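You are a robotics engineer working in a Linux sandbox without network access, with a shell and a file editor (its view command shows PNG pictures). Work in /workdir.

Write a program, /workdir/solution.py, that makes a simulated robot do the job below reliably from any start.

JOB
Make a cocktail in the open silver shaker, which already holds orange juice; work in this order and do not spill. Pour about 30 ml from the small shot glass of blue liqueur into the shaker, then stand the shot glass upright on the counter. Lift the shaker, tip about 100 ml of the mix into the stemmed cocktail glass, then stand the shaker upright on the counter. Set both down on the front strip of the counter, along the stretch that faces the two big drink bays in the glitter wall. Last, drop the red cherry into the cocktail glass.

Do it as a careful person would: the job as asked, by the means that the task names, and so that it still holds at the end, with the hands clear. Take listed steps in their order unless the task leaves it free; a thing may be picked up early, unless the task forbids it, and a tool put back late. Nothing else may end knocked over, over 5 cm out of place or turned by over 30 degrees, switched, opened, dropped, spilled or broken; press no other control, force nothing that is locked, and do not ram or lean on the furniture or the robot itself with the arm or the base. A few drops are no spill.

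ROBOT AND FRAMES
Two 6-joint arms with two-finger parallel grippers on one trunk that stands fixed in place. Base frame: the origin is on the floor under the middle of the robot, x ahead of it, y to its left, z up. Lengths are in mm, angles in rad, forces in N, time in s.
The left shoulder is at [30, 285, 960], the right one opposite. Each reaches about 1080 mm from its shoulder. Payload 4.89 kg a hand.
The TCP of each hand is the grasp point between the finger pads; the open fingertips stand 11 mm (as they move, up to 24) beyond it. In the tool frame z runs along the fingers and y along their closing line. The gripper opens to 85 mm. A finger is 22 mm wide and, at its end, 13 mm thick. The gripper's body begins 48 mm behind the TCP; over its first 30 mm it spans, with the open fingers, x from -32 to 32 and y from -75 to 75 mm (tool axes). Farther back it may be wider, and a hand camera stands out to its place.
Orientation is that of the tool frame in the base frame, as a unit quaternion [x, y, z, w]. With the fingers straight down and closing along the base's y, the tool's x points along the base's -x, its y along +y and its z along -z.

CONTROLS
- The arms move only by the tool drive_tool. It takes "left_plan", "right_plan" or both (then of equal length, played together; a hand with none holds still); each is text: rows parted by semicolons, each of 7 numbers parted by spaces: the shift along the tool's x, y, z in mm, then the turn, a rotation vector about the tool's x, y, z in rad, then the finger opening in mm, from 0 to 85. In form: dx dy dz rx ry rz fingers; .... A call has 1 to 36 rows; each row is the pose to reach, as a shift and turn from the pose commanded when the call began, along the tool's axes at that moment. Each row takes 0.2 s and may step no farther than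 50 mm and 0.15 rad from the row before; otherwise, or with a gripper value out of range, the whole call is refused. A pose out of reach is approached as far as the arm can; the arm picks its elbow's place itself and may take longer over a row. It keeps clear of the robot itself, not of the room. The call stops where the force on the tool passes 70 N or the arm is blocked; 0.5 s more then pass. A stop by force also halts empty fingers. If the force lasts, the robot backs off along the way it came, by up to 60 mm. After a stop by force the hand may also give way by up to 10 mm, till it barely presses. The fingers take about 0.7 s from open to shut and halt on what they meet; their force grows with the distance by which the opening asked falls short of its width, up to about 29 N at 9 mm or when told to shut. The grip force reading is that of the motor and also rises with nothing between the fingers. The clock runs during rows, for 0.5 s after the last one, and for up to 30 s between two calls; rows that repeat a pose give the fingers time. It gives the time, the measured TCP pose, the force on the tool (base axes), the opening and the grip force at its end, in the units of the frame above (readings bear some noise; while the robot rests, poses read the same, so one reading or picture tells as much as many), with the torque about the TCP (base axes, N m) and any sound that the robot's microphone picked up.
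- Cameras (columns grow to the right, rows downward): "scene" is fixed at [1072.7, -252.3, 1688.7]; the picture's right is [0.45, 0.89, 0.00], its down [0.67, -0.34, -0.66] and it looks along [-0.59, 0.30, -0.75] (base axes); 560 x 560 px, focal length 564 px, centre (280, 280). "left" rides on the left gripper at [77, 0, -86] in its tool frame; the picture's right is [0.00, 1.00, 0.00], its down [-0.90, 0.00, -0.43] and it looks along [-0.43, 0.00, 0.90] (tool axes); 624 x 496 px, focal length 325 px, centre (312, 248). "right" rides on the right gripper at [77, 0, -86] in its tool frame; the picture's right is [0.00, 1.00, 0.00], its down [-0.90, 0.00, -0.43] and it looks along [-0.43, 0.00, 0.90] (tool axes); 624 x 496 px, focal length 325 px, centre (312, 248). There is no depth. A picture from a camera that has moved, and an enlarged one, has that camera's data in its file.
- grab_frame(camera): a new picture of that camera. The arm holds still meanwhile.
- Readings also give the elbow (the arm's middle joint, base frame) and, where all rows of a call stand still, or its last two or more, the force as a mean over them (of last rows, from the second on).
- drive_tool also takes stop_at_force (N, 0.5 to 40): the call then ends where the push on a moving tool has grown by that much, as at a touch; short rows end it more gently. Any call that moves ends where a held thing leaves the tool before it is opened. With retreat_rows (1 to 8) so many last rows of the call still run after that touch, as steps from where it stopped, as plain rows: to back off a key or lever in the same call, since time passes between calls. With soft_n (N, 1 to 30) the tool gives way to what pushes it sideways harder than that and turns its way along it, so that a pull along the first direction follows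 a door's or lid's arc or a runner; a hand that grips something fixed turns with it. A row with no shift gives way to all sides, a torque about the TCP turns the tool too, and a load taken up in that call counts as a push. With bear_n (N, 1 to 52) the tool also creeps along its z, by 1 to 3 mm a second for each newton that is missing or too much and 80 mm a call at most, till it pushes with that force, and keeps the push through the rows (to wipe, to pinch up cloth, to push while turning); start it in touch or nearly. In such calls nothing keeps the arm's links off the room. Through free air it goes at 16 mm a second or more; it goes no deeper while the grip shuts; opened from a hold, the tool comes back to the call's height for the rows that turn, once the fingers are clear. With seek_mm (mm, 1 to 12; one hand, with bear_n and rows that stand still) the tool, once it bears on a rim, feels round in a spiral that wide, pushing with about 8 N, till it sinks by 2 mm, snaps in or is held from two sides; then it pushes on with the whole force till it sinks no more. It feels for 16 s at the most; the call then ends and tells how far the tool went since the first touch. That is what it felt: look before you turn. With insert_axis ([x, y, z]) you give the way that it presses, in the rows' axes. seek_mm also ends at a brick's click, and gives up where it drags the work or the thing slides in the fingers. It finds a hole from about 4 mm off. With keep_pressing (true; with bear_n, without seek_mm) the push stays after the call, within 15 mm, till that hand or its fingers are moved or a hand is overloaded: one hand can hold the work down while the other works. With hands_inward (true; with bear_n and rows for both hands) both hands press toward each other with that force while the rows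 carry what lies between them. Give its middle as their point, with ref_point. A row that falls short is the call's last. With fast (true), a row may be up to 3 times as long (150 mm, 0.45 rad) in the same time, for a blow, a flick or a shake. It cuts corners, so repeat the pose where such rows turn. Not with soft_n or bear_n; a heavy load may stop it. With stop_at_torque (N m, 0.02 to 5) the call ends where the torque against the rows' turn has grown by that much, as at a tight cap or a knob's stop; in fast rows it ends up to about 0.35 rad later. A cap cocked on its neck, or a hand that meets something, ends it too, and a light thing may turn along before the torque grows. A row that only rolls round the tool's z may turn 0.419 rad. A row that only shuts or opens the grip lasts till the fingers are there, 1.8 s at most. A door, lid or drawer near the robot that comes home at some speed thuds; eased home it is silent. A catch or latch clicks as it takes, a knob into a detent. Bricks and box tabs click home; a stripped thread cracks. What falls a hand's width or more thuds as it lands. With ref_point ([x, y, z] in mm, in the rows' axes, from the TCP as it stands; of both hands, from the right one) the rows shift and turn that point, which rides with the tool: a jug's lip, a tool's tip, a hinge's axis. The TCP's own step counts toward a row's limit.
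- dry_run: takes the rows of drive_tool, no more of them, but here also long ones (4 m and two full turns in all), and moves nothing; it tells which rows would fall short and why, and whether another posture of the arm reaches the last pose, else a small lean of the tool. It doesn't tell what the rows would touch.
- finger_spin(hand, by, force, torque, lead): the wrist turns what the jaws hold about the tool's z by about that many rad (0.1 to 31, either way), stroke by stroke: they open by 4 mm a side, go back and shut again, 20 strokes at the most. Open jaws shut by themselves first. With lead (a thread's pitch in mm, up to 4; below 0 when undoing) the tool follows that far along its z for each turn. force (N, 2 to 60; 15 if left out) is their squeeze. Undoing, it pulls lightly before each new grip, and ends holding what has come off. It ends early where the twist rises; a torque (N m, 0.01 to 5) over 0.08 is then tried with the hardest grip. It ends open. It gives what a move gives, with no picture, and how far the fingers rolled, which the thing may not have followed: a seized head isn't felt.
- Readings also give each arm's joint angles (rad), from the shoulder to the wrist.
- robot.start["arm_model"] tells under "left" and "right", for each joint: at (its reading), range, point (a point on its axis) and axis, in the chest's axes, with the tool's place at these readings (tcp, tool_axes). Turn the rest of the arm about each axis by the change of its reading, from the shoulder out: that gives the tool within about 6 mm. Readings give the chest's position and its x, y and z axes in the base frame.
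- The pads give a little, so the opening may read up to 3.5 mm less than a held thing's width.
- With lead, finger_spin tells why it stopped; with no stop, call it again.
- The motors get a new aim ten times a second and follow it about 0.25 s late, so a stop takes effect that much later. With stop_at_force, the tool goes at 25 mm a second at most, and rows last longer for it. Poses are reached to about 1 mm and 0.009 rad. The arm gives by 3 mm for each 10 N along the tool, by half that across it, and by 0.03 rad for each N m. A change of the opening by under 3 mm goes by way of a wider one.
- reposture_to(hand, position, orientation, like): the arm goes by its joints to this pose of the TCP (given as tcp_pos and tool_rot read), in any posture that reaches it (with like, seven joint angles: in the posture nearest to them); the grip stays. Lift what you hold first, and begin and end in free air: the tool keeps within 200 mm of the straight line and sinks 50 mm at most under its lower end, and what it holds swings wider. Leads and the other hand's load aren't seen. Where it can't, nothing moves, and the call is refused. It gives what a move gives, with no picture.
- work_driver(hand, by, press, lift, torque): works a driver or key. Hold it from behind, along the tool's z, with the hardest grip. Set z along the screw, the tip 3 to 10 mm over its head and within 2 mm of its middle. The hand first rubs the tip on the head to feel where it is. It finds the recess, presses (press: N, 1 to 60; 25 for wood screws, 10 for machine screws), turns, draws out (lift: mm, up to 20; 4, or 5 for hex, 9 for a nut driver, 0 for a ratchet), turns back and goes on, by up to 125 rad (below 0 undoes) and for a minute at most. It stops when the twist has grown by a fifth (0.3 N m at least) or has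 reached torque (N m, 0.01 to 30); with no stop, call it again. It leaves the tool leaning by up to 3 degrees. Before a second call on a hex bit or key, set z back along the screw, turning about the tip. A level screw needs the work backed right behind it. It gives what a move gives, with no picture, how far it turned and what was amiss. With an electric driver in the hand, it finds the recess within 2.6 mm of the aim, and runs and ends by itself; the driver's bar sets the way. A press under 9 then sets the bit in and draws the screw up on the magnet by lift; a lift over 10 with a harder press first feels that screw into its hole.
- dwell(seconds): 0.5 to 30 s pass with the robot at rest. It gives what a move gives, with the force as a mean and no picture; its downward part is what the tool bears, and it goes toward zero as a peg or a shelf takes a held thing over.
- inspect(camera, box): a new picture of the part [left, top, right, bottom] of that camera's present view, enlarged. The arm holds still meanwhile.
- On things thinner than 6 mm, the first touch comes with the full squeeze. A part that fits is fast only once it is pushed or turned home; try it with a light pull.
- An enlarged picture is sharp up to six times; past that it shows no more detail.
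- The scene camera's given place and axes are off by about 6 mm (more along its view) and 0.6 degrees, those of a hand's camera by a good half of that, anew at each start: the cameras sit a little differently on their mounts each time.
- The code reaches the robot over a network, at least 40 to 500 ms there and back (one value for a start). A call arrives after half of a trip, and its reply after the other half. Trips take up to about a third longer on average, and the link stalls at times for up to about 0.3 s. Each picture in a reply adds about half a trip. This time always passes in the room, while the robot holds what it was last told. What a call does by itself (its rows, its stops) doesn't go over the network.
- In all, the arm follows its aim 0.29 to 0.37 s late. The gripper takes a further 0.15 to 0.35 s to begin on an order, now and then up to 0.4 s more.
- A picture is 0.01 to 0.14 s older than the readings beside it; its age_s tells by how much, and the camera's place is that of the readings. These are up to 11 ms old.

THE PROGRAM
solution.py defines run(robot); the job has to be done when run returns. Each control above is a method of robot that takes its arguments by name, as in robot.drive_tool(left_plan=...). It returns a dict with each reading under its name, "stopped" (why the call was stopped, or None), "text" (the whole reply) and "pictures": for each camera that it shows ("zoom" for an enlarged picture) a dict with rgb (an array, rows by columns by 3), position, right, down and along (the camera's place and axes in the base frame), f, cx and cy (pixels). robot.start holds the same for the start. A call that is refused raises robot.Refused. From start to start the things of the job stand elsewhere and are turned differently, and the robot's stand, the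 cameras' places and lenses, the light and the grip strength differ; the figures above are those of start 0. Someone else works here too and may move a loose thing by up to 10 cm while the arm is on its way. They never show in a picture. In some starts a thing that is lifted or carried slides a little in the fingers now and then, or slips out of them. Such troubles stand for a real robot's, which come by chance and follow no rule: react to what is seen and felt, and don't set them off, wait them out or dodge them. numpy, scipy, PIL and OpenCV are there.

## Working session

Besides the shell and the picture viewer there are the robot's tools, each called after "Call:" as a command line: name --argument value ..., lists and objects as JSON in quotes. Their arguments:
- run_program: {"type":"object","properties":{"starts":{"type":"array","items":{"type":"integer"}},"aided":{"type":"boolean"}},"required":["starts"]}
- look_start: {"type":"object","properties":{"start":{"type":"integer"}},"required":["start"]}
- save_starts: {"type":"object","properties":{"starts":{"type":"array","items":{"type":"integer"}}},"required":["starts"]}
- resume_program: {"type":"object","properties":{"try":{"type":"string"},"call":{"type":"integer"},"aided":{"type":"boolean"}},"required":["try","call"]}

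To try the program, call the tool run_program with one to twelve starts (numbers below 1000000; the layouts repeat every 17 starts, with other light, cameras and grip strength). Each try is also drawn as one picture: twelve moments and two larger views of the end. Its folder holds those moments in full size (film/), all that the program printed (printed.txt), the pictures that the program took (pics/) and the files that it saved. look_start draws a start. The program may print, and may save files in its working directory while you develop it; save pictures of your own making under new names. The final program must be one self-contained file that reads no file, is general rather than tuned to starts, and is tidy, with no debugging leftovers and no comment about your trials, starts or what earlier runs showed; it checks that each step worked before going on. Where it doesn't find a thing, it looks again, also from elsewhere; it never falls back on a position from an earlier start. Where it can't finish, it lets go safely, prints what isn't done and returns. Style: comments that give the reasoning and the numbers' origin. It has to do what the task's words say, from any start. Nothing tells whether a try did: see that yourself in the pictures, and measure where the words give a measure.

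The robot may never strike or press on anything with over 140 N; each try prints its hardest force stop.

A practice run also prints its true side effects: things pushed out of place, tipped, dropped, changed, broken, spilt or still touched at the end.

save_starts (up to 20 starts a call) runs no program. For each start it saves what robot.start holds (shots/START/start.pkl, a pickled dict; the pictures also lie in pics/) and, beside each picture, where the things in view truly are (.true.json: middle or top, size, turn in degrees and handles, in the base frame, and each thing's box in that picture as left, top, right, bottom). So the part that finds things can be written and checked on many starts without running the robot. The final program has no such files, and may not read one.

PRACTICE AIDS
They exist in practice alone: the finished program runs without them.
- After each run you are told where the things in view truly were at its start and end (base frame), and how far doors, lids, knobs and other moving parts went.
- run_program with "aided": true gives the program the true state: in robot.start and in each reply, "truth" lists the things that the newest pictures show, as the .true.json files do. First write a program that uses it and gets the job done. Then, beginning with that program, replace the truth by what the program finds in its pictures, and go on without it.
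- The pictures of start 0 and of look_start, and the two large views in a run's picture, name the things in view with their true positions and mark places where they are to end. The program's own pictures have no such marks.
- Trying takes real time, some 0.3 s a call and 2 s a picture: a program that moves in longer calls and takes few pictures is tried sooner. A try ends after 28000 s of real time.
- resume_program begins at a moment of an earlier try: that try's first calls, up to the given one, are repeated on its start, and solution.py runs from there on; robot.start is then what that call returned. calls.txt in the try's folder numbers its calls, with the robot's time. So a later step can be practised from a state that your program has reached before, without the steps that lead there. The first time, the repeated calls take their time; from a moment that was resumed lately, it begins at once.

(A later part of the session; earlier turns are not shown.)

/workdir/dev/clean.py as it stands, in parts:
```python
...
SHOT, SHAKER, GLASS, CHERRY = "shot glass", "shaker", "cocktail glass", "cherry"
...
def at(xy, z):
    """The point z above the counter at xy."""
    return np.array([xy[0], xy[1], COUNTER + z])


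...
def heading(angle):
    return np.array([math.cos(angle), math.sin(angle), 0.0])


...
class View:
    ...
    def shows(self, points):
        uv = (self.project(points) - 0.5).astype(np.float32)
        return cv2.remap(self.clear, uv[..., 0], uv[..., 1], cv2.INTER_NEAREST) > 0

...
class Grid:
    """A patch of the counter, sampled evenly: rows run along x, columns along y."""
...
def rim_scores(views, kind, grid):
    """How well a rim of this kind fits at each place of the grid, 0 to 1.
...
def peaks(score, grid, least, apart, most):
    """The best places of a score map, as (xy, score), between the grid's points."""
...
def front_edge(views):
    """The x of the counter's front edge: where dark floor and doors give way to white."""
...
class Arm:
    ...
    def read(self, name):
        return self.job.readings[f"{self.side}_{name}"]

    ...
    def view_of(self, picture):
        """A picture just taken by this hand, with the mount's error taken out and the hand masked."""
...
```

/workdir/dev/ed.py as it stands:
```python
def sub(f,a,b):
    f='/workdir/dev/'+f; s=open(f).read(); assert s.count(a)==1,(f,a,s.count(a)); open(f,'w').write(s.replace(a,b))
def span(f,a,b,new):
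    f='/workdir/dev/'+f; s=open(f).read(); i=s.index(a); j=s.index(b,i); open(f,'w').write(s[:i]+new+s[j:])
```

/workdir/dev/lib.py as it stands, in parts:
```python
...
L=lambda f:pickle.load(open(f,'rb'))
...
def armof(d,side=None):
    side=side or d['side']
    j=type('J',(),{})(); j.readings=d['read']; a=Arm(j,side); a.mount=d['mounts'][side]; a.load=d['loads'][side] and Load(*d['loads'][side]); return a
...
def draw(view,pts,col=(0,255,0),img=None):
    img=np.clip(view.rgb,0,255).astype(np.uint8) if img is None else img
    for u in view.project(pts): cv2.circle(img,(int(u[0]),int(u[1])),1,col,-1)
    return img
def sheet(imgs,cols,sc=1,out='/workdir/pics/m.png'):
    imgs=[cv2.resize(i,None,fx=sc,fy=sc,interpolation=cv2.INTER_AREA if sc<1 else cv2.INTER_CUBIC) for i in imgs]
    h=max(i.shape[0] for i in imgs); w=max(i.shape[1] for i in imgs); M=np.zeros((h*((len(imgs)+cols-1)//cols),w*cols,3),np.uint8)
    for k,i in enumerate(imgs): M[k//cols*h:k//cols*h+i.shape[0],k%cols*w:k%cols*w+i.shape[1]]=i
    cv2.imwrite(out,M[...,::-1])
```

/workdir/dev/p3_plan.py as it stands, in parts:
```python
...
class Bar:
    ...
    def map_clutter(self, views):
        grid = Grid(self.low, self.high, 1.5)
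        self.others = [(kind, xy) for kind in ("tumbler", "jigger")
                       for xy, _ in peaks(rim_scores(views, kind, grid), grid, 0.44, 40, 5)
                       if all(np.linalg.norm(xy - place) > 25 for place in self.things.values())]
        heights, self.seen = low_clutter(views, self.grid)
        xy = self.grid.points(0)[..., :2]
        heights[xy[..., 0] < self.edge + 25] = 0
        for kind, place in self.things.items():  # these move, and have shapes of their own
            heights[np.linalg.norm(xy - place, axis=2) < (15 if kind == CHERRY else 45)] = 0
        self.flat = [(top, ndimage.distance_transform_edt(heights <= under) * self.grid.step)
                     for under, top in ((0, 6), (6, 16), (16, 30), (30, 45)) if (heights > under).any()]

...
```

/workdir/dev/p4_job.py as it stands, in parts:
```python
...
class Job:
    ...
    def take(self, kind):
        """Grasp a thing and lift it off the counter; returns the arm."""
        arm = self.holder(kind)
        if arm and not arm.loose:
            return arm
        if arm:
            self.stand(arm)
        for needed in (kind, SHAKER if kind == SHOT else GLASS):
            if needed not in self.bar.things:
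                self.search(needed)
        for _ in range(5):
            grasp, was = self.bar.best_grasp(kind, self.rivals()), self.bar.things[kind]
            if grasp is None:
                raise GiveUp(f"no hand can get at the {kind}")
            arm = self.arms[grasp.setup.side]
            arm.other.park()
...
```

```bash
cd /workdir && cat dev/p2_see.py
```

```text
# --------------------------------------------------------------------- seeing

class View:
    """One picture with its camera's pose."""

    def __init__(self, picture, shift=0.0):
        rgb = np.asarray(picture["rgb"], np.float32)
        # The brightest third of any picture is mostly the white counter: it gives the colour cast.
        white = np.median(rgb[rgb.mean(axis=2) >= np.percentile(rgb.mean(axis=2), 67)], axis=0) + 1
        self.rgb = rgb * np.clip(white.mean() / white, 0.75, 1.3)
        self.position = np.asarray(picture["position"], float) + shift
        self.axes = np.array([picture[k] for k in ("right", "down", "along")], float)
        self.f = picture["f"]
        self.centre = np.array([picture["cx"], picture["cy"]], float)
        self.clear = np.ones(self.rgb.shape[:2], np.uint8)  # 0 where the hand is in the way
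        self.grey = self.rgb.mean(axis=2)

    def project(self, points):
        d = (np.asarray(points, float) - self.position) @ self.axes.T
        return self.centre + self.f * d[..., :2] / np.maximum(d[..., 2:], 1.0)

    def on_level(self, pixel, z):
        """Where the ray through a pixel meets the level z above the counter."""
        ray = np.append((np.asarray(pixel) - self.centre) / self.f, 1.0) @ self.axes
        return self.position + ray * (COUNTER + z - self.position[2]) / ray[2]

    def across(self, kind, xy, was):
        """The part of a thing's seeming shift that lies across the line of sight. That part
        is sure, while along the line a slanting view errs by 5 to 10 mm."""
        ray, shift = at(xy, height(kind)) - self.position, np.append(xy - was, 0)
        return shift - ray * (shift @ ray) / (ray @ ray)

    def sample(self, image, points):
        """The image's values at a 2-D array of points; pixel k spans k to k + 1."""
        uv = (self.project(points) - 0.5).astype(np.float32)
        return cv2.remap(image, uv[..., 0], uv[..., 1], cv2.INTER_LINEAR,
                         borderMode=cv2.BORDER_REPLICATE)

    def shows(self, points):
        uv = (self.project(points) - 0.5).astype(np.float32)
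        return cv2.remap(self.clear, uv[..., 0], uv[..., 1], cv2.INTER_NEAREST) > 0

    def hide(self, points):
        """Mark the outline of these points as hidden."""
        points = points[(points - self.position) @ self.axes[2] > 5]
        if len(points) > 2:
            uv = np.clip(self.project(points), -20000, 20000).astype(np.int32)
            cv2.fillConvexPoly(self.clear, cv2.convexHull(uv), 0)


class Grid:
    """A patch of the counter, sampled evenly: rows run along x, columns along y."""

    def __init__(self, low, high, step):
        self.low, self.step = np.asarray(low, float), step
        self.x = np.arange(low[0], high[0], step)
        self.y = np.arange(low[1], high[1], step)

    def points(self, z):
        x, y = np.meshgrid(self.x, self.y, indexing="ij")
        return np.stack([x, y, np.full_like(x, COUNTER + z)], axis=-1)

    def place(self, index):
        return self.low + self.step * np.asarray(index, float)


def mount_error(views, position, rot):
    """Offset of a hand camera from its given place, in the tool's axes.

    The open pads, 115 mm from the lens, move by 3 px for each mm of offset.
    Their outline is fitted to the brightest value of each pixel over several
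    pictures, in which the dark pads stand against the white counter. The
    views are those of one hand; position and rot belong to the first.
    """
    view = views[0]
    image = np.log(np.max([v.grey for v in views], axis=0) + 20)
    t = np.linspace(0, 1, 14)[:, None]
    # Edges of the 22 x 37.5 mm pad, each with the way out of it.
    edges = [((10.0, 44.0, 10.0), (10.0, 49.0, 10.0), (0.5, 0, 0.87)),
             ((6.0, 42.5, 11.0), (-6.0, 42.5, 11.0), (0, -1, 0)),
             ((-11.0, 42.5, 4.0), (-11.0, 42.5, -23.0), (-0.5, -0.87, 0))]
    edge = np.vstack([np.add(a, t * np.subtract(b, a)) for a, b, _ in edges])
    out = np.repeat([o for _, _, o in edges], len(t), axis=0)
    edge, out = (np.vstack([a, a * [1, -1, 1]]) for a in (edge, out))

    def contrast(shifts, reach, smooth):
        outer, inner = (view.sample(smooth, position + (edge + s * out - shifts[:, None]) @ rot.T)
                        for s in (reach, -reach))
        return np.clip(outer - inner, -0.5, 1.2).mean(axis=1)

    best = np.zeros(3)
    for span, reach, blur in ((8.0, 1.2, 2.0), (2.0, 0.6, 1.0), (0.6, 0.5, 1.0)):
        line = np.linspace(-span, span, 15)  # the error is largest along the view
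        shifts = best + np.stack(np.meshgrid(line, line, 1.6 * line), axis=-1).reshape(-1, 3)
        score = contrast(shifts, reach, cv2.GaussianBlur(image, (0, 0), blur))
        best = shifts[score.argmax()]
    return best if score.max() > 0.25 else np.zeros(3)


def rim_scores(views, kind, grid):
    """How well a rim of this kind fits at each place of the grid, 0 to 1.

    Each picture is laid on the level of the rim, where the rim is a circle of
    known size. The score is the share of that circle along which an edge runs,
    of either sign and however faint, so glass counts as much as steel. Only a
    rim at the right height falls on one place in all the views.
    """
    r = RIM_LINE[kind]
    n = int((r + 4) / grid.step) + 2
    pad = n * grid.step
    wide = Grid(grid.low - pad, (grid.x[-1] + pad + 1, grid.y[-1] + pad + 1), grid.step)
    points = wide.points(height(kind))
    i, j = np.mgrid[-n:n + 1, -n:n + 1] * grid.step
    ring = np.exp(-0.5 * ((np.hypot(i, j) - r) / max(0.8, 0.7 * grid.step)) ** 2)
    ring = (ring / ring.sum()).astype(np.float32)
    angle = 2 * np.arctan2(j, i).astype(np.float32)
    along, across, seen = (np.zeros(points.shape[:2], np.float32) for _ in range(3))
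    for view in views:
        # Smooth a picture that is finer than the grid, so thin lines are not skipped.
        fine = view.f * grid.step / np.linalg.norm(points.mean(axis=(0, 1)) - view.position)
        image = cv2.GaussianBlur(np.log(view.grey + 25), (0, 0), max(0.5, 0.45 * fine))
        flat = view.sample(image, points)
        shown = cv2.erode(view.shows(points).astype(np.uint8), np.ones((5, 5), np.uint8))
        gi, gj = (cv2.Sobel(flat, cv2.CV_32F, *k, scale=0.125 / grid.step) for k in ((0, 1), (1, 0)))
        a, b, power = (cv2.GaussianBlur(m, (0, 0), max(0.7, 0.6 / grid.step))
                       for m in (gi * gi - gj * gj, 2 * gi * gj, gi * gi + gj * gj))
        weight = shown / (power + 0.02 ** 2)  # grain and shadows stay under 2 % a mm
        along += a * weight
        across += b * weight
        seen += shown
    fit = cv2.filter2D(along, -1, ring * np.cos(angle)) + cv2.filter2D(across, -1, ring * np.sin(angle))
    cover = cv2.filter2D(seen, -1, ring)
    # A place seen only in part, or by few of several views, counts for less.
    score = fit / (np.maximum(cover, 0.6) + (0.3 if len(views) > 1 else 0.0))
    return score[n:n + len(grid.x), n:n + len(grid.y)]


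def peaks(score, grid, least, apart, most):
    """The best places of a score map, as (xy, score), between the grid's points."""
    score, found = score.copy(), []
    ii, jj = np.indices(score.shape)
    while len(found) < most and score.max() > least:
        i, j = np.unravel_index(score.argmax(), score.shape)
        distance = np.hypot(ii - i, jj - j) * grid.step
        weight = np.maximum(score - 0.88 * score[i, j], 0) * (distance < 4)
        found.append((grid.place(ndimage.center_of_mass(weight)), float(score[i, j])))
        score[distance < apart] = 0
    return found


def colour_mask(view, kind):
    """Pixels of the deep blue liqueur or the red cherry; ratios outlast a colour cast."""
    r, g, b = cv2.split(cv2.GaussianBlur(view.rgb, (0, 0), 0.7))
    if kind == SHOT:
        mask = b > 1.3 * np.maximum(r, g) + 4  # in the hand's shadow it is a dull navy
    else:
        # The cherry is deep red only in its middle. Cork and wood have less blue than green.
        core, pale = (r > 2.3 * g + 12) & (r > 2.0 * b + 12), (r > 1.3 * np.maximum(g, b) + 4) & (g < 1.2 * b + 4)
        mask = ndimage.binary_propagation(core, mask=core | pale)
    return (mask & (view.clear > 0)).astype(np.uint8)


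def blueness(rgb):
    return (rgb[..., 2] - rgb[..., :2].max(axis=-1)) / (rgb[..., 2] + 15)


def colour_spots(view, kind, z):
    """Patches of a thing's colour, as (xy on level z, width in mm, light share round it).

    A patch is measured by the largest circle within it, so a mirror image that hangs on does no harm.
    """
    mask = colour_mask(view, kind)
    mask = cv2.morphologyEx(mask, cv2.MORPH_CLOSE, np.ones((3 + 2 * int(view.f / 300),) * 2, np.uint8))
    light = view.grey > 0.4 * np.percentile(view.grey, 85)
    spots = []
    for border in cv2.findContours(mask, cv2.RETR_EXTERNAL, cv2.CHAIN_APPROX_NONE)[0]:
        if len(border) < 8:
            continue
        patch = cv2.fillPoly(np.zeros_like(mask), [cv2.convexHull(border) if kind == SHOT else border], 1)
        inside, outside = (cv2.distanceTransform(m, cv2.DIST_L2, 5) for m in (patch, 1 - patch))
        row, column = ndimage.center_of_mass(np.maximum(inside - 0.75 * inside.max(), 0))
        point = view.on_level((column + 0.5, row + 0.5), z)
        depth, pixels = (point - view.position) @ view.axes[2], 2 * float(inside.max())
        around = (outside > 0.25 * pixels) & (outside < 0.7 * pixels) & (view.clear > 0)
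        if depth > 0 and around.any():
            spots.append((point[:2], pixels * depth / view.f, float(light[around].mean())))
    return spots


def colour_places(views, kind, low, high, expected=None):
    """Where the views show the liqueur or the cherry within a box; what most of them show comes first."""
    # The size and the light counter round it rule out knobs, buttons and mirror images.
    # Right at the expected place the hand's shadow may darken the counter.
    z, widths, least = (36.0, (17, 60), 0.2) if kind == SHOT else (9.5, (13, 26), 0.35)
    places = np.array([xy for view in views for xy, width, light in colour_spots(view, kind, z)
                       if widths[0] < width < widths[1] and np.all(xy > low) and np.all(xy < high)
                       and (light > least or (expected is not None and np.linalg.norm(xy - expected) < 15))])
    found = []
    while len(places):
        together = np.linalg.norm(places[:, None] - places, axis=2) < 18
        group = together[together.sum(axis=1).argmax()]
        found.append(np.median(places[group], axis=0))
        places = places[~group]
    return found


def find(views, kind, low, high, expected=None, others=()):
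    """The place of one of the job's things within a box, or None.

    True rims score over 0.6 unless half hidden, chance fits up to 0.5. From a
    single place another rim, at another height, can look just like this one,
    so the others, given as (kind, xy), are blanked where they appear in its size.
    """
    if kind == CHERRY:
        places = colour_places(views, kind, low, high, expected)
        if expected is not None:
            places.sort(key=lambda xy: np.linalg.norm(xy - expected))
        return places[0] if places else None
    if kind != SHOT:
        grid = Grid(low, high, 1.0 if len(views) == 1 else 1.5)
        score, places = rim_scores(views, kind, grid), grid.points(0)[..., :2]
        for other, xy in others:
            if len(views) == 1:
                eye = views[0].position
                scale = (eye[2] - COUNTER - height(kind)) / (eye[2] - COUNTER - height(other))
                if abs(scale * RIM_LINE[other] - RIM_LINE[kind]) > 0.25 * RIM_LINE[kind]:
                    continue
                xy = eye[:2] + scale * (xy - eye[:2])
            score[np.linalg.norm(places - xy, axis=2) < 22] = 0
        if expected is not None:
            score += 0.2 * np.clip(2 - np.linalg.norm(places - expected, axis=2) / 12, 0, 1)
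        found = peaks(score, grid, 0.63 if len(views) == 1 else 0.55, 30, 1)
    elif len(views) == 1:
        found = [fit_standing(views[0], kind, xy) for xy in colour_places(views, kind, low, high)]
        found += [fit_standing(views[0], kind, expected)] if expected is not None else []
    else:
        grids = [Grid(xy - 24, xy + 24, 0.7) for xy in colour_places(views, kind, low, high)]
        found = [peak for grid in grids for peak in peaks(rim_scores(views, kind, grid), grid, 0.3, 30, 1)]
    xy, score = max(found, key=lambda peak: peak[1], default=(None, 0.0))
    return xy if score > 0.35 else None  # the blue has vouched for the shot glass already


def front_edge(views):
    """The x of the counter's front edge: where dark floor and doors give way to white."""
    grid = Grid((380, -500), (800, 600), 2.0)
    points, edges = grid.points(0), []
    for view in views:
        flat, shown = view.sample(view.grey, points), view.shows(points)
        if shown.sum() < 1000:
            continue
        light = flat > 0.45 * np.percentile(flat[shown], 85)
        for j in range(0, len(grid.y), 5):
            for i in np.flatnonzero(light[1:, j] & ~light[:-1, j]) + 1:
                # 10 mm dark, then 50 mm light: a drawer's handle is far thinner.
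                if i >= 5 and shown[i - 5:i + 25, j].all() and light[i:i + 25, j].all():
                    if not light[i - 5:i, j].any():
                        edges.append(grid.x[i])
                    break
    return float(np.median(edges)) if len(edges) > 20 else None


def bay_stretch(view):
    """The y from and to which the two big drink bays reach, or None.

    They are dark openings 640 mm wide and up to 530 mm over the counter, with
    a bright pillar of 130 mm between them and at either side. That pattern is
    sought along the wall, and at the wall's distance.
    """
    y = np.arange(-1400.0, 2000.0, 10.0)
    yy, zz = np.meshgrid(y, COUNTER + np.arange(130.0, 480.0, 10.0))
    offset = np.abs(np.arange(-820.0, 821.0, 10.0))
    parts = [offset < 60, (offset > 715), (offset > 80) & (offset < 690), (offset > 590) & (offset < 700)]
    pattern = sum(sign * part / part.sum() for sign, part in zip((1, 1, -1, -1), parts)) / 2
    best = (0.0, None)
    for wall in np.arange(1700.0, 2700.0, 40.0):
        points = np.stack([np.full_like(yy, wall), yy, zz], axis=-1)
        band = np.log(view.sample(view.grey, points) + 10).mean(axis=0)
        whole = np.correlate(view.shows(points).mean(axis=0) > 0.7, np.ones(len(pattern)), "valid") == len(pattern)
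        score = np.correlate(band, pattern, "valid") * whole
        best = max(best, (score.max(), y[score.argmax() + len(pattern) // 2]), key=lambda b: b[0])
    return (best[1] - 705, best[1] + 705) if best[0] > 0.8 else None


def low_clutter(views, grid):
    """Height of the flat things (spoon, coasters, control box) over the grid.

    A place is taken where every view that sees it shows something dark, coloured
    or sharp-edged; what a tall thing merely hides differs between the views.
    The height is a bound: steep from the outline inward, up to the 45 mm of
    the control box, the tallest of them.
    """
    points = grid.points(5)
    free, seen = (np.zeros(points.shape[:2], bool) for _ in range(2))
    for view in views:
        flat, shown = view.sample(view.rgb, points), view.shows(points)
        if shown.sum() < 1000:
            continue
        flat = flat / np.percentile(flat[shown], 70, axis=0)
        grey = flat.mean(axis=2)
        tint = np.ptp(flat, axis=2) / (flat.max(axis=2) + 0.05)
        log = np.log(grey + 0.1)
        edge = cv2.morphologyEx(log, cv2.MORPH_CLOSE, np.ones((7, 7), np.uint8)) - log
        # Grey counts only beside black, as on the control box's side: else it is a shadow.
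        black = ndimage.binary_opening(grey < 0.3, np.ones((7, 7)))
        taken = (grey < 0.3) | (tint > 0.25) | (edge > 0.25)
        taken |= (grey < 0.6) & ndimage.binary_dilation(black, iterations=int(30 / grid.step))
        taken = ndimage.binary_closing(taken, np.ones((5, 5)))
        free |= shown & ~ndimage.binary_dilation(taken)
        seen |= shown
    taken = ndimage.binary_fill_holes(seen & ~free)
    taken = ndimage.binary_opening(taken, np.ones((2, 2)))
    inward = (ndimage.distance_transform_edt(taken) - 1) * grid.step
    return np.where(taken, np.clip(2.5 * inward, 3, 45), 0.0), seen


def bowl_level(view, xy):
    """How high the drink stands in the cocktail glass, seen in over the near rim.

    The far wall is followed upward along a fan of lines; the level is where
    the drink's yellow ends on most of them. None for an empty glass.
    """
    away = math.atan2(xy[1] - view.position[1], xy[0] - view.position[0])
    fan = np.array([heading(away + a) for a in np.radians(np.arange(-60, 61, 4))])
    z = np.arange(88.0, 139.0, 0.25)
    wall = at(xy, 0) + z[:, None, None] * UP + np.interp(z, *BOWL)[:, None, None] * fan
    r, g, b = np.moveaxis(view.sample(cv2.GaussianBlur(view.rgb, (0, 0), 1.0), wall), -1, 0)
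    # The mix has next to no blue; the cork of a coaster behind it has half as much as red.
    yellow = np.clip(((np.minimum(r, g) - b) / (np.maximum(r, g) + 15) - 0.3) / 0.2, 0, 1)
    reach = 16  # rows: 4 mm below the level must be yellow, 4 mm above it not
    step = ndimage.correlate1d(yellow, np.r_[np.ones(reach), 0, -np.ones(reach)] / reach, axis=0)
    sure = step.max(axis=0) > 0.5
    return float(np.median(z[step.argmax(axis=0)][sure])) if sure.sum() >= 8 else None


def shot_level(view, foot, rot):
    """How high the liqueur stands in the upright shot glass, seen from its side, or None.

    The level is where the blue ends on the near wall. The surface may look blue too,
    but its far edge curves the other way, so a wide fan of lines tells them apart.
    """
    toward = rot.T @ (view.position - foot)
    fan = np.array([heading(math.atan2(toward[1], toward[0]) + a) for a in np.radians(np.arange(-64, 65, 4))])
    z = np.arange(16.0, 60.0, 0.25)
    wall = z[:, None, None] * UP + (radius(SHOT, z) - 2)[:, None, None] * fan
    rgb = view.sample(view.rgb, foot + wall @ rot.T)
    blue = np.clip(blueness(rgb), 0, 1)
    below_less_above = np.r_[np.ones(6), 0, -np.ones(6)] / 6
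    fade = ndimage.correlate1d(blue, below_less_above, axis=0)
    edge = np.abs(ndimage.correlate1d(np.log(rgb + 20), below_less_above, axis=0)).max(axis=2)
    score = (np.clip(fade, -0.3, 0.3) + np.minimum(edge, 0.4) * (np.roll(blue, 6, axis=0) > 0.15)).mean(axis=1)
    return float(z[score.argmax()]) if score.max() > 0.25 else None


def outline(kind, eye):
    """The lines that a vessel draws for an eye in its own frame, as points and directions,
    20 to a line: its two sides, the near rim, the far rim and the foot."""
    toward, far, top = math.atan2(eye[1], eye[0]), math.hypot(eye[0], eye[1]), height(kind)
    flare, t = (radius(kind, top) - radius(kind, 0)) / top, np.linspace(-1, 1, 20)
    aside = math.acos(min((radius(kind, 0) + flare * eye[2]) / far, 0.9))
    inset = 0.8 if kind == SHOT else 0.3  # glass edges are rounded, so their lines lie a little inside
    lines = [[(z * UP + (radius(kind, z) - inset) * heading(a), flare * heading(a) + UP)
              for z in top * (0.5 + 0.45 * t)] for a in (toward - aside, toward + aside)]
    arcs = [(top - inset, radius(kind, top) - inset, toward + 0.9 * aside * t),
            (top - inset, RIM_LINE[kind], toward + math.pi + (1.2 if kind == SHOT else 1.8) * t),
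            (inset, radius(kind, 0) - inset, toward + 0.8 * aside * t)]
    lines += [[(z * UP + r * heading(a), heading(a + math.pi / 2)) for a in angles] for z, r, angles in arcs]
    return np.array(lines).reshape(-1, 2, 3).transpose(1, 0, 2)


def lattice(*lines):
    return np.stack(np.meshgrid(*lines), axis=-1).reshape(-1, len(lines))


class OutlineFit:
    """Scores poses of a vessel near a given one by how its outline lies on a picture's edges.

    A move from the given pose is a shift along the vessel's x, y and z, and a turn
    about its x and y round a pivot.
    """

    def __init__(self, view, kind, foot, rot, pivot):
        self.view, self.kind, self.foot, self.rot, self.pivot = view, kind, foot, rot, pivot
        points, self.ways = outline(kind, rot.T @ (view.position - foot))
        self.points = points + rot.T @ (foot - pivot)
        log = cv2.GaussianBlur(np.log(view.rgb + 25), (0, 0), 0.9)
        gu, gv = (cv2.Sobel(log, cv2.CV_32F, *k, scale=0.125) for k in ((1, 0), (0, 1)))
        tensor = np.dstack([m.mean(axis=2) for m in (gu * gu - gv * gv, 2 * gu * gv, gu * gu + gv * gv)])
        tensor = cv2.GaussianBlur(tensor, (0, 0), 1.0)
        sharp = tensor[..., :2] / (tensor[..., 2:] + 0.025 ** 2)
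        self.edges = {blur: cv2.GaussianBlur(sharp, (0, 0), blur) for blur in (3.0, 1.5, 0.7)}
        self.blue = cv2.GaussianBlur(np.clip(5 * blueness(view.rgb) - 0.3, 0, 1), (0, 0), 1.5)

    def score(self, moves, blur):
        """0 to 1 for each move; it is high only if every line fits."""
        view = self.view
        axes = self.rot @ Rotation.from_rotvec(np.column_stack([moves[:, 3:], 0 * moves[:, 0]])).as_matrix()
        p, q = (self.pivot + moves[:, None, :3] @ self.rot.T + a @ axes.transpose(0, 2, 1)
                for a in (self.points, self.points + self.ways))
        du, dv = np.moveaxis(view.project(q) - view.project(p), -1, 0)
        a, b = np.moveaxis(view.sample(self.edges[blur], p), -1, 0)
        shown = np.all((view.project(p) > 0) & (view.project(p) < view.grey.shape[::-1]), axis=-1)
        if self.kind == SHAKER:  # steel hides its far rim from an eye below it
            over = np.sum((view.position - p[:, 60]) * axes[:, :, 2], axis=1)
            shown[:, 60:80] &= over[:, None] > 0
        fit = shown * (a * (dv * dv - du * du) - 2 * b * du * dv) / (du * du + dv * dv + 1e-6)
        fit, shown = (m.reshape(len(moves), -1, 20).sum(axis=2) for m in (fit, shown))
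        each = (fit + 0.35) / (shown + 1)  # a line out of sight counts as a fair fit
        if self.kind == SHOT:  # the glass is full of arcs, but the blue begins 14 mm over its foot
            above, below = (view.sample(self.blue, p[:, -20:] + z * axes[:, None, :, 2]) for z in (20, 8))
            each = np.column_stack([each, (above - below).mean(axis=1)])
        self.each = each
        return np.exp(np.log(np.maximum(each, 0) + 0.1).mean(axis=1)) - 0.1

    def climb(self, move, steps):
        """(score, move) at the top next to a move, going by shrinking shares of these steps."""
        near = lattice(*[(0, -step, step) if step else (0,) for step in steps])
        for size, blur in ((0.7, 3.0), (0.7, 1.5), (0.5, 1.5), (0.5, 1.5), (0.25, 0.7), (0.25, 0.7)):
            scores = self.score(move + size * near, blur)
            move = move + size * near[scores.argmax()]
        return float(scores.max()), move

    def pose(self, move):
        axes = self.rot @ turn(np.append(move[3:], 0))
        return self.pivot + self.rot @ move[:3] + axes @ self.rot.T @ (self.foot - self.pivot), axes


def fit_standing(view, kind, xy):
    """(xy, score) of a vessel that stands within 24 mm of xy."""
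    fit, line = OutlineFit(view, kind, at(xy, 0), np.eye(3), at(xy, 0)), np.arange(-24.0, 25.0, 1.5)
    moves = lattice(line, line, [0], [0], [0])
    score, move = fit.climb(moves[fit.score(moves, 1.5).argmax()], (1, 1, 0, 0, 0))
    return xy + move[:2], score


def fit_held(view, kind, foot, rot, pivot):
    """Where a held vessel is now, as (foot, axes), given where it was; None if it is not seen.

    Between the pads it can slide and swing about the pivot, but hardly move along their
    closing line, its own y. Staying, sliding and swinging are tried in turn, and each
    must fit clearly better than the simpler ones to be believed.
    """
    fit = OutlineFit(view, kind, foot, rot, pivot)
    lean, found = rad(3.5) * np.arange(-2, 3), []
    found.append(fit.climb(np.zeros(5), (1.5, 0.6, 1.0, rad(1), 0)))
    for swings in ([0.0], rad(4) * np.arange(-7, 8)):
        tops = []
        for low in range(-36, 12, 6):
            moves = lattice(np.arange(-9, 10, 3), [0], (low, low + 2, low + 4), lean, swings)
            steps = (3, 1, 2, rad(3.5), rad(4) * (len(swings) > 1))
            tops.append(fit.climb(moves[fit.score(moves, 3.0).argmax()], steps))
        found.append(max(tops, key=lambda top: top[0]))
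    score, move = max(((score - 0.1 * k, move) for k, (score, move) in enumerate(found)), key=lambda f: f[0])
    fit_held.last = score, move, found
    return fit.pose(move) if score > 0.25 else None
```

```bash
cd /workdir && cat dev/sim.py; cat dev/lib.py
```

```text
"""Kinematic dry run of the job's logic on surveyed layouts, with things moved at random."""
exec(open('/workdir/dev/lib.py').read())
import copy,io,contextlib
RUN={0:'011_start0',1:'012_start1',2:'011_start2',3:'013_start3',4:'011_start4',6:'012_start6',7:'013_start7',9:'013_start9'}
RUN.update({k:f'014_start{k}' for k in (5,8,10,11,12,13,14,15)})
if glob.glob('/workdir/runs/*_start16'): RUN[16]=os.path.basename(sorted(glob.glob('/workdir/runs/*_start16'))[-1])
def layout(n):
    c=f'/tmp/lay{n}.pkl'
    if os.path.exists(c): b=Bar.__new__(Bar); b.__dict__=L(c); b.grid=Grid(b.low,b.high,2.0); return b
    D=[L(f) for f in sorted(glob.glob(f'/workdir/runs/{RUN[n]}/v*.pkl'))[:12]]; S=[d for d in D if 'survey' in d['who']][:6]; m=D[-1]['mounts']
    st=L(f'/workdir/shots/{n}/start.pkl'); views=[]
    for side in ('left','right'): views.append(armof(dict(read=st,mounts=m,loads={side:None}),side).view_of(st['pictures'][side]))
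    for d in S: d['mounts']=m; views.append(armof(d).view_of(d['pic']))
    wall=views.pop(); b=Bar(front_edge(views),bay_stretch(wall))
    for k in (SHOT,SHAKER,GLASS,CHERRY): b.things[k]=find(views,k,b.low,b.high)
    b.map_clutter(views); pickle.dump({k:v for k,v in b.__dict__.items() if k!='grid'},open(c,'wb')); return b
class Fake:
    class Refused(Exception): pass
    def __init__(s,bar,rng,mover,dist):
        s.true=copy.copy(bar); s.true.things=dict(bar.things); s.rng=rng; s.mover=mover; s.dist=dist; s.note=[]; s.calls=0
        s.pose={k:park_pose(Setup(k,False,85,None)) for k in('left','right')}; s.flip=dict(left=False,right=False); s.w=dict(left=85.,right=85.); s.held=dict(left=None,right=None)
        s.ml={SHOT:42.,SHAKER:160.,GLASS:0.}; s.worst=(99,''); s.start=s.read(); s.start['pictures']={k:dict(f=325,cx=312,cy=248,rgb=np.zeros((496,624,3))) for k in s.pose}
    def read(s,stopped=None):
        r={'stopped':stopped}; s.calls+=1
        for k,p in s.pose.items():
            r[k+'_tcp_pos']=p.p; r[k+'_tool_rot']=Rotation.from_matrix(p.R).as_quat(); r[k+'_gripper_width']=s.w[k]; r[k+'_joint angles']=[0]*5+[-1 if s.flip[k] else 1,0]
        return r
    def setup(s,k): return Setup(k,s.flip[k],s.w[k],s.held[k])
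    def move_thing(s,k):
        kind=s.mover; xy=s.true.things.pop(kind); s.mover=None
        for _ in range(200):
            new=xy+s.rng.uniform(40,100)*heading(s.rng.uniform(0,7))[:2]
            pts=np.column_stack([at(new,0)+skin(kind),np.zeros(len(skin(kind)))])
            if new[0]>s.true.edge+25+radius(kind,0) and s.true.gap_to_things(pts)>20 and min(ball_gap(pts,arm_balls(s.setup(a),s.pose[a])) for a in s.pose)>15: xy=new; break
        s.true.things[kind]=xy; s.note.append(f'{kind[:4]}->{xy.round().astype(int).tolist()}')
    def drive_tool(s,stop_at_force=None,**plans):
        (key,plan),=plans.items(); k=key[:-5]; p0=s.pose[k]; o='left' if k=='right' else 'right'; prev=np.zeros(6)
        for row in plan.split(';'):
            v=np.array(row.split(),float)
            if np.linalg.norm(v[:3]-prev[:3])>50 or np.linalg.norm(Rotation.from_matrix(turn(prev[3:6]).T@turn(v[3:6])).as_rotvec())>.15: s.note.append('STEP')
            prev=v; pose=Pose(p0.p+p0.R@v[:3],p0.R@turn(v[3:6])); sol=solve_arm(k,s.flip[k],pose)
            if sol is None or joint_room(sol[0])<-0.12: s.note.append('REACH'); return s.read()
            last=s.pose[k]; w0=s.worst; s.pose[k]=pose; h=s.held[k]
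            if v[6]<s.w[k]-1 and not h:
                s.w[k]=v[6]
                for kind,xy in list(s.true.things.items()):
                    if v[6]<20 and np.linalg.norm(xy-pose.p[:2])<(14 if kind!=CHERRY else 20) and pose.p[2]<COUNTER+height(kind)+15:
                        az=math.atan2(*(pose.R@s.job.arms[k].grasp_rot)[1::-1,0]) if 0 else 0
                        s.held[k]=Load(kind,pose.R.T@(at(xy,0)-pose.p),pose.R.T); del s.true.things[kind]; s.w[k]={SHOT:47.5,SHAKER:2*radius(SHAKER,pose.p[2]-COUNTER),CHERRY:20.5}[kind]; break
            elif v[6]>s.w[k]+1:
                s.w[k]=v[6]
                if h:
                    xy=(pose.p+pose.R@h.offset)[:2]; s.held[k]=None
                    if h.kind==CHERRY and np.linalg.norm(xy-s.true.things[GLASS])<35: s.done=True
                    else: s.true.things[h.kind]=xy
            h=s.held[k]
            if h and h.kind!=CHERRY:
                up=(pose.R@h.rot)[:,2]; t=math.acos(min(1,up[2])); to=SHAKER if h.kind==SHOT else GLASS
                if t>.05 and kept_ml(h.kind,t)<s.ml[h.kind]:
                    d=s.ml[h.kind]-kept_ml(h.kind,t); s.ml[h.kind]-=d; s.ml[to]+=d; pts=load_points(h,pose)[-16:]; lip=pts[pts[:,2].argmin()]
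                    if np.linalg.norm(lip[:2]-s.true.things[to])>30 and 'SPILL' not in s.note: s.note.append('SPILL')
            if s.mover in s.true.things and np.linalg.norm(pose.p-at(s.true.things[s.mover],height(s.mover)/2))<s.dist: s.move_thing(k)
            pts=pose.p+np.vstack(hand_parts(round(s.w[k])))@pose.R.T
            if h: pts=np.vstack([pts,load_points(h,pose)])
            balls=np.vstack([np.column_stack([pts,0*pts[:,0]]),sol[1][5:]])
            g=min((s.true.gap_to_things(balls,(GLASS,) if s.w[k]<40 and np.linalg.norm(pose.p[:2]-s.true.things[GLASS])<20 else ()),'things'),(ball_gap(arm_balls(s.setup(k),pose),arm_balls(s.setup(o),s.pose[o]))-20,'arm'))
            if g[0]<s.worst[0]:
                f=sys._getframe(); who=[]
                while f and f.f_code.co_name!='attempt': who.append(f.f_code.co_name); f=f.f_back
                s.worst=(round(g[0],1),g[1],'/'.join(w for w in who[::-1] if w not in('follow','travel','call','drive_tool','<lambda>','serve')))
            if stop_at_force and not h and g[0]<-1: s.worst=w0; s.note.append('touch'); s.pose[k]=last; return s.read('touch')
            if stop_at_force and h and (pose.p+pose.R@h.offset)[2]<=COUNTER+.1: return s.read('touch')
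        return s.read()
    def reposture_to(s,hand,position,orientation,like):
        s.pose[hand]=Pose(np.array(position),Rotation.from_quat(orientation).as_matrix()); s.flip[hand]=like[5]<0; return s.read()
    def pic(s,k):
        p,R=s.pose[k]; c,n=math.cos(CAMERA_LEAN),math.sin(CAMERA_LEAN)
        return dict(rgb=np.full((124,156,3),200.),position=p+R@CAMERA,right=R[:,1],down=R@[-c,0,-n],along=R@[-n,0,c],f=81,cx=78,cy=62)
    def grab_frame(s,camera): return dict(pictures={camera:s.pic(camera)})
    def inspect(s,camera,box): return dict(pictures={'zoom':s.pic(camera)})
def trial(n,seed):
    global find,fit_held,shot_level,bowl_level
    rng=np.random.default_rng(seed*100+n); bar=layout(n)
    R=Fake(bar,rng,[None,SHOT,SHAKER,GLASS,CHERRY][seed and 1+(seed-1)%4],rng.choice([90,110,150,250])); R.done=False
    if R.mover==GLASS: R.dist+=60
    keep=find,fit_held,shot_level,bowl_level
    def find(views,kind,low,high,expected=None,others=()):
        xy=R.true.things.get(kind)
        if xy is None or not(np.all(xy>low) and np.all(xy<high)): return None
        ring=np.array([[at(xy,height(kind))+radius(kind,999)*heading(a) for a in range(6)]])
        return xy+rng.normal(0,.5,2) if any(v.shows(ring).mean()>.45 for v in views) else None
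    fit_held=lambda v,k,foot,rot,p:(foot,rot)
    inv=lambda H,ml:float(np.interp(ml,[upright_ml(H,z) for z in np.linspace(H.z[0],H.z[-1],40)],np.linspace(H.z[0],H.z[-1],40)))
    shot_level=lambda *a:inv(HOLLOW[SHOT],R.ml[SHOT]); bowl_level=lambda *a:inv(BOWL,R.ml[GLASS]) if R.ml[GLASS]>10 else None
    def survey(j): j.bar=bar
    Job.survey=survey; out=io.StringIO(); t=time.process_time()
    try:
        with contextlib.redirect_stdout(out): run(R)
    finally: find,fit_held,shot_level,bowl_level=keep
    txt=out.getvalue().strip().split('\n')[:-1]
    ok=R.done and R.worst[0]>0 and not {'SPILL','REACH','STEP'}&set(R.note) and not any('Not' in l or 'could not' in l for l in txt)
    return ok,f"L{n} s{seed} {'ok' if ok else 'BAD'} d{R.dist} {R.note[:4]} {R.worst} calls {R.calls} cpu {time.process_time()-t:.0f} {sorted(set(txt))}"
if __name__=='__main__':
    from multiprocessing import Pool
    jobs=[(n,s) for s in eval(sys.argv[2]) for n in (eval(sys.argv[1]) or sorted(RUN))]
    for n in {n for n,_ in jobs}: layout(n)
    cv2.setNumThreads(1)
    with Pool(2) as P: res=P.starmap(trial,jobs,1)
    for ok,l in res:
        if not ok or os.environ.get('V'): print(l[:330])
    print(sum(r[0] for r in res),'of',len(res))
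import sys,glob,pickle,time,json,os
exec(open('/workdir/dev/p1_head.py').read()+open('/workdir/dev/p2_see.py').read()+open('/workdir/dev/p3_plan.py').read()+open('/workdir/dev/p4_job.py').read())
np.set_printoptions(precision=1,suppress=True,linewidth=170)
L=lambda f:pickle.load(open(f,'rb'))
NAMES = {SHOT: "shot glass", SHAKER: "cocktail shaker", GLASS: "cocktail glass", CHERRY: "cocktail cherry"}
def armof(d,side=None):
    side=side or d['side']
    j=type('J',(),{})(); j.readings=d['read']; a=Arm(j,side); a.mount=d['mounts'][side]; a.load=d['loads'][side] and Load(*d['loads'][side]); return a
def tru(d,k): return next((t for t in d['truth'] or [] if t['name']==NAMES[k]),None)
def draw(view,pts,col=(0,255,0),img=None):
    img=np.clip(view.rgb,0,255).astype(np.uint8) if img is None else img
    for u in view.project(pts): cv2.circle(img,(int(u[0]),int(u[1])),1,col,-1)
    return img
def sheet(imgs,cols,sc=1,out='/workdir/pics/m.png'):
    imgs=[cv2.resize(i,None,fx=sc,fy=sc,interpolation=cv2.INTER_AREA if sc<1 else cv2.INTER_CUBIC) for i in imgs]
    h=max(i.shape[0] for i in imgs); w=max(i.shape[1] for i in imgs); M=np.zeros((h*((len(imgs)+cols-1)//cols),w*cols,3),np.uint8)
    for k,i in enumerate(imgs): M[k//cols*h:k//cols*h+i.shape[0],k%cols*w:k%cols*w+i.shape[1]]=i
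    cv2.imwrite(out,M[...,::-1])
```

```bash
cd /workdir && cat > dev/t_x.py <<'E'
exec(open('/workdir/dev/lib.py').read())
run=sys.argv[1]; n=int(run.split('start')[1])
D=[L(f) for f in sorted(glob.glob(f'/workdir/runs/{run}/v*.pkl'))[:20]]; S=[d for d in D if 'survey' in d['who']]; m=D[-1]['mounts']
st=L(f'/workdir/shots/{n}/start.pkl'); views=[]
for side in ('left','right'): views.append(armof(dict(read=st,mounts=m,loads={side:None}),side).view_of(st['pictures'][side]))
for d in S: d['mounts']=m; views.append(armof(d).view_of(d['pic']))
print(len(views),m)
xy=np.array([788.,-129.]); g=Grid(xy-60,xy+60,1.5)
print('all',peaks(rim_scores(views[:7],GLASS,g),g,.1,30,2))
for v in views: print(v.position,peaks(rim_scores([v],GLASS,g),g,.1,30,1), v.shows(np.array([[at(xy,140)+50*heading(a) for a in np.arange(20)*.314]])).mean())
G=Grid((564,-600),(1074,700),1.5); print(peaks(rim_scores(views[:7],GLASS,G),G,.1,30,4))
sheet([draw(v,np.array([at(xy,140)+50*heading(a) for a in np.arange(12)*.523])) for v in views[1:8:2]],2,.8)
E
python3 dev/t_x.py 015_start16
```

```text
14 {'left': array([-1.1,  4. ,  3. ]), 'right': array([-2.4,  3.9,  7.1])}
all [(array([ 788. , -128.9]), 0.5249003767967224), (array([ 762.1, -112.5]), 0.11859404295682907)]
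[ 368.4  170.8 1320.9] [(array([834.6, -75.8]), 0.36279767751693726)] 0.0
[ 285.2 -144.7 1401.4] [(array([ 784.9, -128. ]), 0.38602086901664734)] 1.0
[ 495.9  383.7 1288.9] [(array([ 814. , -102.3]), 0.12429960817098618)] 0.0
[ 496.1 -335.6 1287.3] [(array([ 786.9, -131.8]), 0.5301105976104736)] 1.0
[ 660.9  175.1 1260.4] [(array([ 789.4, -124.6]), 0.6760677695274353)] 0.5
[ 664.7 -146.4 1253.4] [(array([ 787.3, -130. ]), 0.6991641521453857)] 1.0
[ 496.2  174.4 1290.5] [(array([ 791.4, -126.5]), 0.7864478826522827)] 1.0
[ 514.9 -167.7 1202.7] [(array([ 789.7, -130.3]), 0.39052534103393555)] 0.35
[ 433.8  204.3 1330.7] [(array([ 792.1, -126.4]), 0.7487064599990845)] 0.7
[ 435.5 -117.3 1328.6] [(array([ 784.2, -128.6]), 0.4146566390991211)] 1.0
[ 649.3  483.1 1258.3] [] 0.0
[ 650.8 -417.2 1258.6] [(array([ 787., -133.]), 0.5475032329559326)] 0.6
[ 560.7  303.6 1281.7] [(array([ 846.1, -142.6]), 0.24024733901023865)] 0.05
[ 494.7  -16.2 1179.1] [(array([ 788.2, -129.5]), 0.6715725660324097)] 1.0
[(array([ 787.9, -128.8]), 0.5244549512863159), (array([ 662.6, -433.1]), 0.2939527630805969), (array([ 661.2, -479. ]), 0.2819976508617401), (array([ 657.8, -508.7]), 0.2156142294406891)]
```

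View /workdir/pics/m.png

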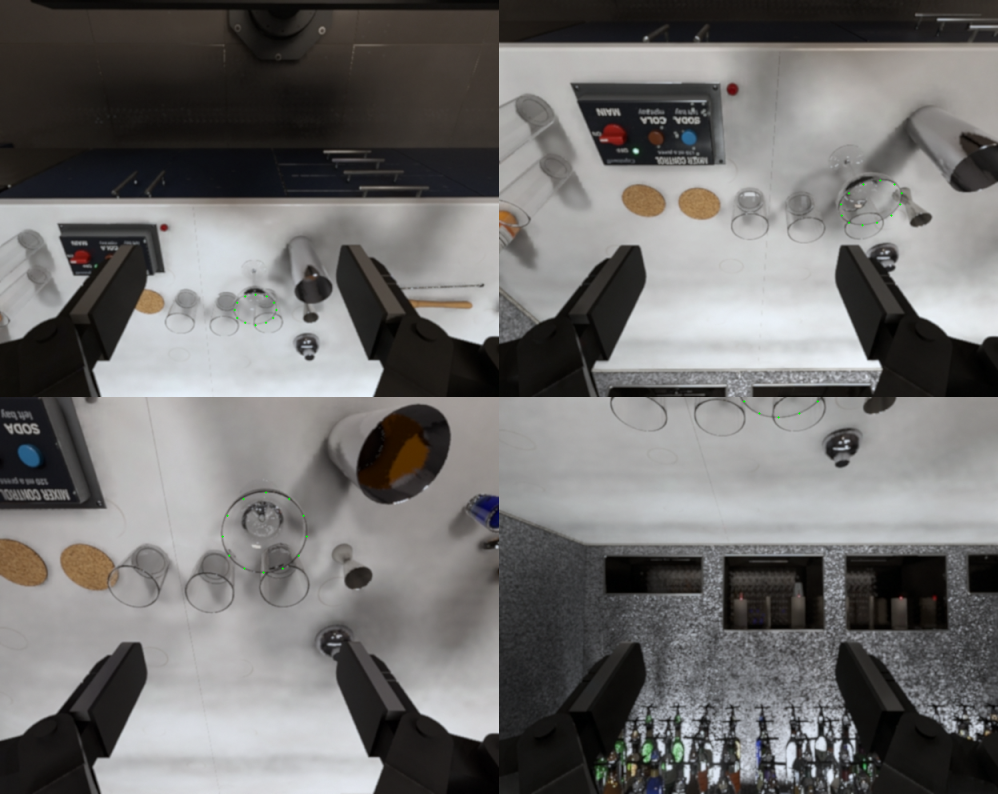

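```bash
cd /workdir && cat > dev/t_sur.py <<'E'
exec(open('/workdir/dev/lib.py').read())
def survey_views(run):
    n=int(run.split('start')[1])
    D=[L(f) for f in sorted(glob.glob(f'/workdir/runs/{run}/v*.pkl'))[:20]]; S=[d for d in D if 'survey' in d['who']][:6]; m=D[-1]['mounts']; views=[]
    if os.path.exists(f'/workdir/shots/{n}/start.pkl'):
        st=L(f'/workdir/shots/{n}/start.pkl')
        for side in ('left','right'): views.append(armof(dict(read=st,mounts=m,loads={side:None}),side).view_of(st['pictures'][side]))
    for d in S: d['mounts']=m; views.append(armof(d).view_of(d['pic']))
    return views
if __name__=='__main__':
  for run in sys.argv[1:]:
    views=survey_views(run)[:-1]; e=front_edge(views); G=Grid((e-10,-600),(e+500,700),1.5)
    print(run,*[(k[:5],[round(s,2) for _,s in peaks(rim_scores(views,k,G),G,.05,30,n)]) for k,n in ((GLASS,2),(SHAKER,2),('tumbler',5),('jigger',2))])
E
python3 dev/t_sur.py 011_start0 012_start1 011_start2 013_start3 011_start4 015_start5 012_start6 013_start7 014_start8 013_start9 015_start10 014_start11 014_start12 014_start13 014_start14 015_start15 015_start16
```

```text
011_start0 ('cockt', [0.75, 0.28]) ('shake', [0.7, 0.28]) ('tumbl', [0.81, 0.8, 0.78, 0.32, 0.28]) ('jigge', [0.77, 0.33])
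012_start1 ('cockt', [0.69, 0.31]) ('shake', [0.83, 0.29]) ('tumbl', [0.63, 0.61, 0.57, 0.27, 0.26]) ('jigge', [0.68, 0.37])
011_start2 ('cockt', [0.65, 0.31]) ('shake', [0.74, 0.28]) ('tumbl', [0.81, 0.77, 0.74, 0.32, 0.3]) ('jigge', [0.79, 0.35])
013_start3 ('cockt', [0.69, 0.29]) ('shake', [0.83, 0.29]) ('tumbl', [0.74, 0.74, 0.67, 0.37, 0.3]) ('jigge', [0.8, 0.39])
011_start4 ('cockt', [0.73, 0.27]) ('shake', [0.75, 0.26]) ('tumbl', [0.73, 0.72, 0.71, 0.29, 0.29]) ('jigge', [0.8, 0.28])
015_start5 ('cockt', [0.67, 0.34]) ('shake', [0.81, 0.34]) ('tumbl', [0.71, 0.63, 0.56, 0.41, 0.33]) ('jigge', [0.81, 0.39])
012_start6 ('cockt', [0.57, 0.26]) ('shake', [0.65, 0.24]) ('tumbl', [0.59, 0.57, 0.55, 0.28, 0.28]) ('jigge', [0.76, 0.33])
013_start7 ('cockt', [0.71, 0.32]) ('shake', [0.68, 0.29]) ('tumbl', [0.71, 0.68, 0.65, 0.53, 0.31]) ('jigge', [0.73, 0.35])
014_start8 ('cockt', [0.74, 0.31]) ('shake', [0.8, 0.29]) ('tumbl', [0.63, 0.61, 0.52, 0.33, 0.29]) ('jigge', [0.71, 0.36])
013_start9 ('cockt', [0.68, 0.31]) ('shake', [0.82, 0.32]) ('tumbl', [0.74, 0.74, 0.73, 0.3, 0.28]) ('jigge', [0.77, 0.35])
015_start10 ('cockt', [0.67, 0.31]) ('shake', [0.77, 0.27]) ('tumbl', [0.69, 0.64, 0.45, 0.35, 0.29]) ('jigge', [0.65, 0.33])
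014_start11 ('cockt', [0.68, 0.28]) ('shake', [0.74, 0.29]) ('tumbl', [0.69, 0.65, 0.53, 0.26, 0.25]) ('jigge', [0.65, 0.36])
014_start12 ('cockt', [0.71, 0.28]) ('shake', [0.79, 0.27]) ('tumbl', [0.79, 0.79, 0.76, 0.28, 0.26]) ('jigge', [0.82, 0.43])
014_start13 ('cockt', [0.74, 0.31]) ('shake', [0.71, 0.29]) ('tumbl', [0.77, 0.75, 0.71, 0.31, 0.29]) ('jigge', [0.83, 0.31])
014_start14 ('cockt', [0.77, 0.28]) ('shake', [0.78, 0.28]) ('tumbl', [0.68, 0.68, 0.56, 0.27, 0.26]) ('jigge', [0.66, 0.32])
015_start15 ('cockt', [0.7, 0.3]) ('shake', [0.78, 0.29]) ('tumbl', [0.74, 0.72, 0.68, 0.29, 0.29]) ('jigge', [0.82, 0.34])
015_start16 ('cockt', [0.52, 0.29]) ('shake', [0.77, 0.29]) ('tumbl', [0.66, 0.61, 0.56, 0.52, 0.29]) ('jigge', [0.73, 0.43])
```

```bash
cd /workdir && python3 - <<'E'
exec(open('dev/ed.py').read())
sub('p2_see.py','''    True rims score over 0.6 unless half hidden, chance fits up to 0.5. From a
    single place another rim''','''    True rims score 0.5 to 0.85. Chance fits reach 0.5 in one view, but only 0.35 over
    six, so the more views there are, the less is asked. From a
    single place another rim''')
sub('p2_see.py','found = peaks(score, grid, 0.63 if len(views) == 1 else 0.55, 30, 1)','found = peaks(score, grid, np.interp(len(views), (1, 2, 6), (0.63, 0.55, 0.43)), 30, 1)')
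sub('p3_plan.py','grid, 0.44, 40, 5)','grid, 0.42, 40, 5)')
sub('p4_job.py','for needed in (kind, SHAKER if kind == SHOT else GLASS):','for needed in (kind, SHAKER, GLASS):  # the tall ones must be known, to keep off them')
E
sed -i "s/if glob.glob('\/workdir\/runs\/\*_start16'): RUN\[16\]=.*/RUN[16]='015_start16'/" dev/sim.py
time OMP_NUM_THREADS=1 python3 dev/sim.py "[]" "range(0,9)"
```

```text
L9 s3 BAD d210 ['cock->[763, -390]'] (-12.6, 'things', 'pour_drink/tip') calls 61 cpu 2 ['Trying again: the pour had to be broken off.']
L10 s3 BAD d150 ['cock->[750, -275]', 'SPILL'] (1.0, 'things', 'pour_shot/tip') calls 58 cpu 2 ['Trying again: the pour had to be broken off.']
L13 s3 BAD d170 ['cock->[640, -110]'] (4.2, 'things', 'take/close_in') calls 49 cpu 7 ['Not done, because it went wrong five times: dropping in the cherry.', 'Trying again: no free way for the left arm.', 'Trying again: the pour had to be broken off.']
L16 s3 BAD d150 ['cock->[735, -118]'] (-9.0, 'things', 'garnish/drop_cherry/straight') calls 56 cpu 2 []
L0 s7 BAD d150 ['cock->[723, -111]', 'SPILL'] (4.1, 'things', 'take/close_in') calls 59 cpu 3 ['Trying again: the pour had to be broken off.']
L2 s7 BAD d150 ['cock->[646, -136]', 'SPILL'] (4.4, 'things', 'take/close_in') calls 59 cpu 2 ['Trying again: the pour had to be broken off.']
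L4 s7 BAD d210 ['cock->[701, -2]'] (-4.1, 'things', 'pour_drink/tip') calls 59 cpu 2 ['Trying again: the pour had to be broken off.']
L5 s7 BAD d150 ['cock->[715, -416]', 'SPILL'] (4.3, 'things', 'take/close_in') calls 41 cpu 1 ['Not done, because there is no room to pour from the shaker and watch it: pouring the drink and standing the shaker; dropping in the cherry.', 'Trying again: the pour had to be broken off.']
L7 s7 BAD d170 ['cock->[690, -236]', 'touch', 'touch', 'touch'] (-3.8, 'things', 'garnish/take/close_in/straight') calls 135 cpu 8 ['Not done, because it went wrong five times: dropping in the cherry.', 'Trying again: the cherry does not stay put.', 'Trying again: the pour had to be broken off.']
L9 s7 BAD d310 ['cock->[693, -310]'] (4.4, 'things', 'take/close_in') calls 32 cpu 3 ['Not done, because it went wrong five times: pouring the drink and standing the shaker; dropping in the cherry.', 'Trying again: no free way back for the right arm.']
L12 s7 BAD d150 ['cock->[801, -129]'] (-11.3, 'things', 'garnish/drop_cherry/straight') calls 55 cpu 2 []
L13 s7 BAD d170 ['cock->[641, -93]'] (4.4, 'things', 'take/close_in') calls 48 cpu 4 ['Not done, because it went wrong five times: dropping in the cherry.', 'Trying again: no free way for the left arm.', 'Trying again: the pour had to be broken off.']
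L0 s8 BAD d90 ['cher->[803, -146]', 'touch', 'touch', 'touch'] (1.8, 'things', 'garnish/take/close_in') calls 119 cpu 8 ['Not done, because it went wrong five times: dropping in the cherry.', 'Trying again: the cherry does not stay put.']
140 of 153
real	3m4.685s
user	6m1.178s
sys	0m1.366s
```

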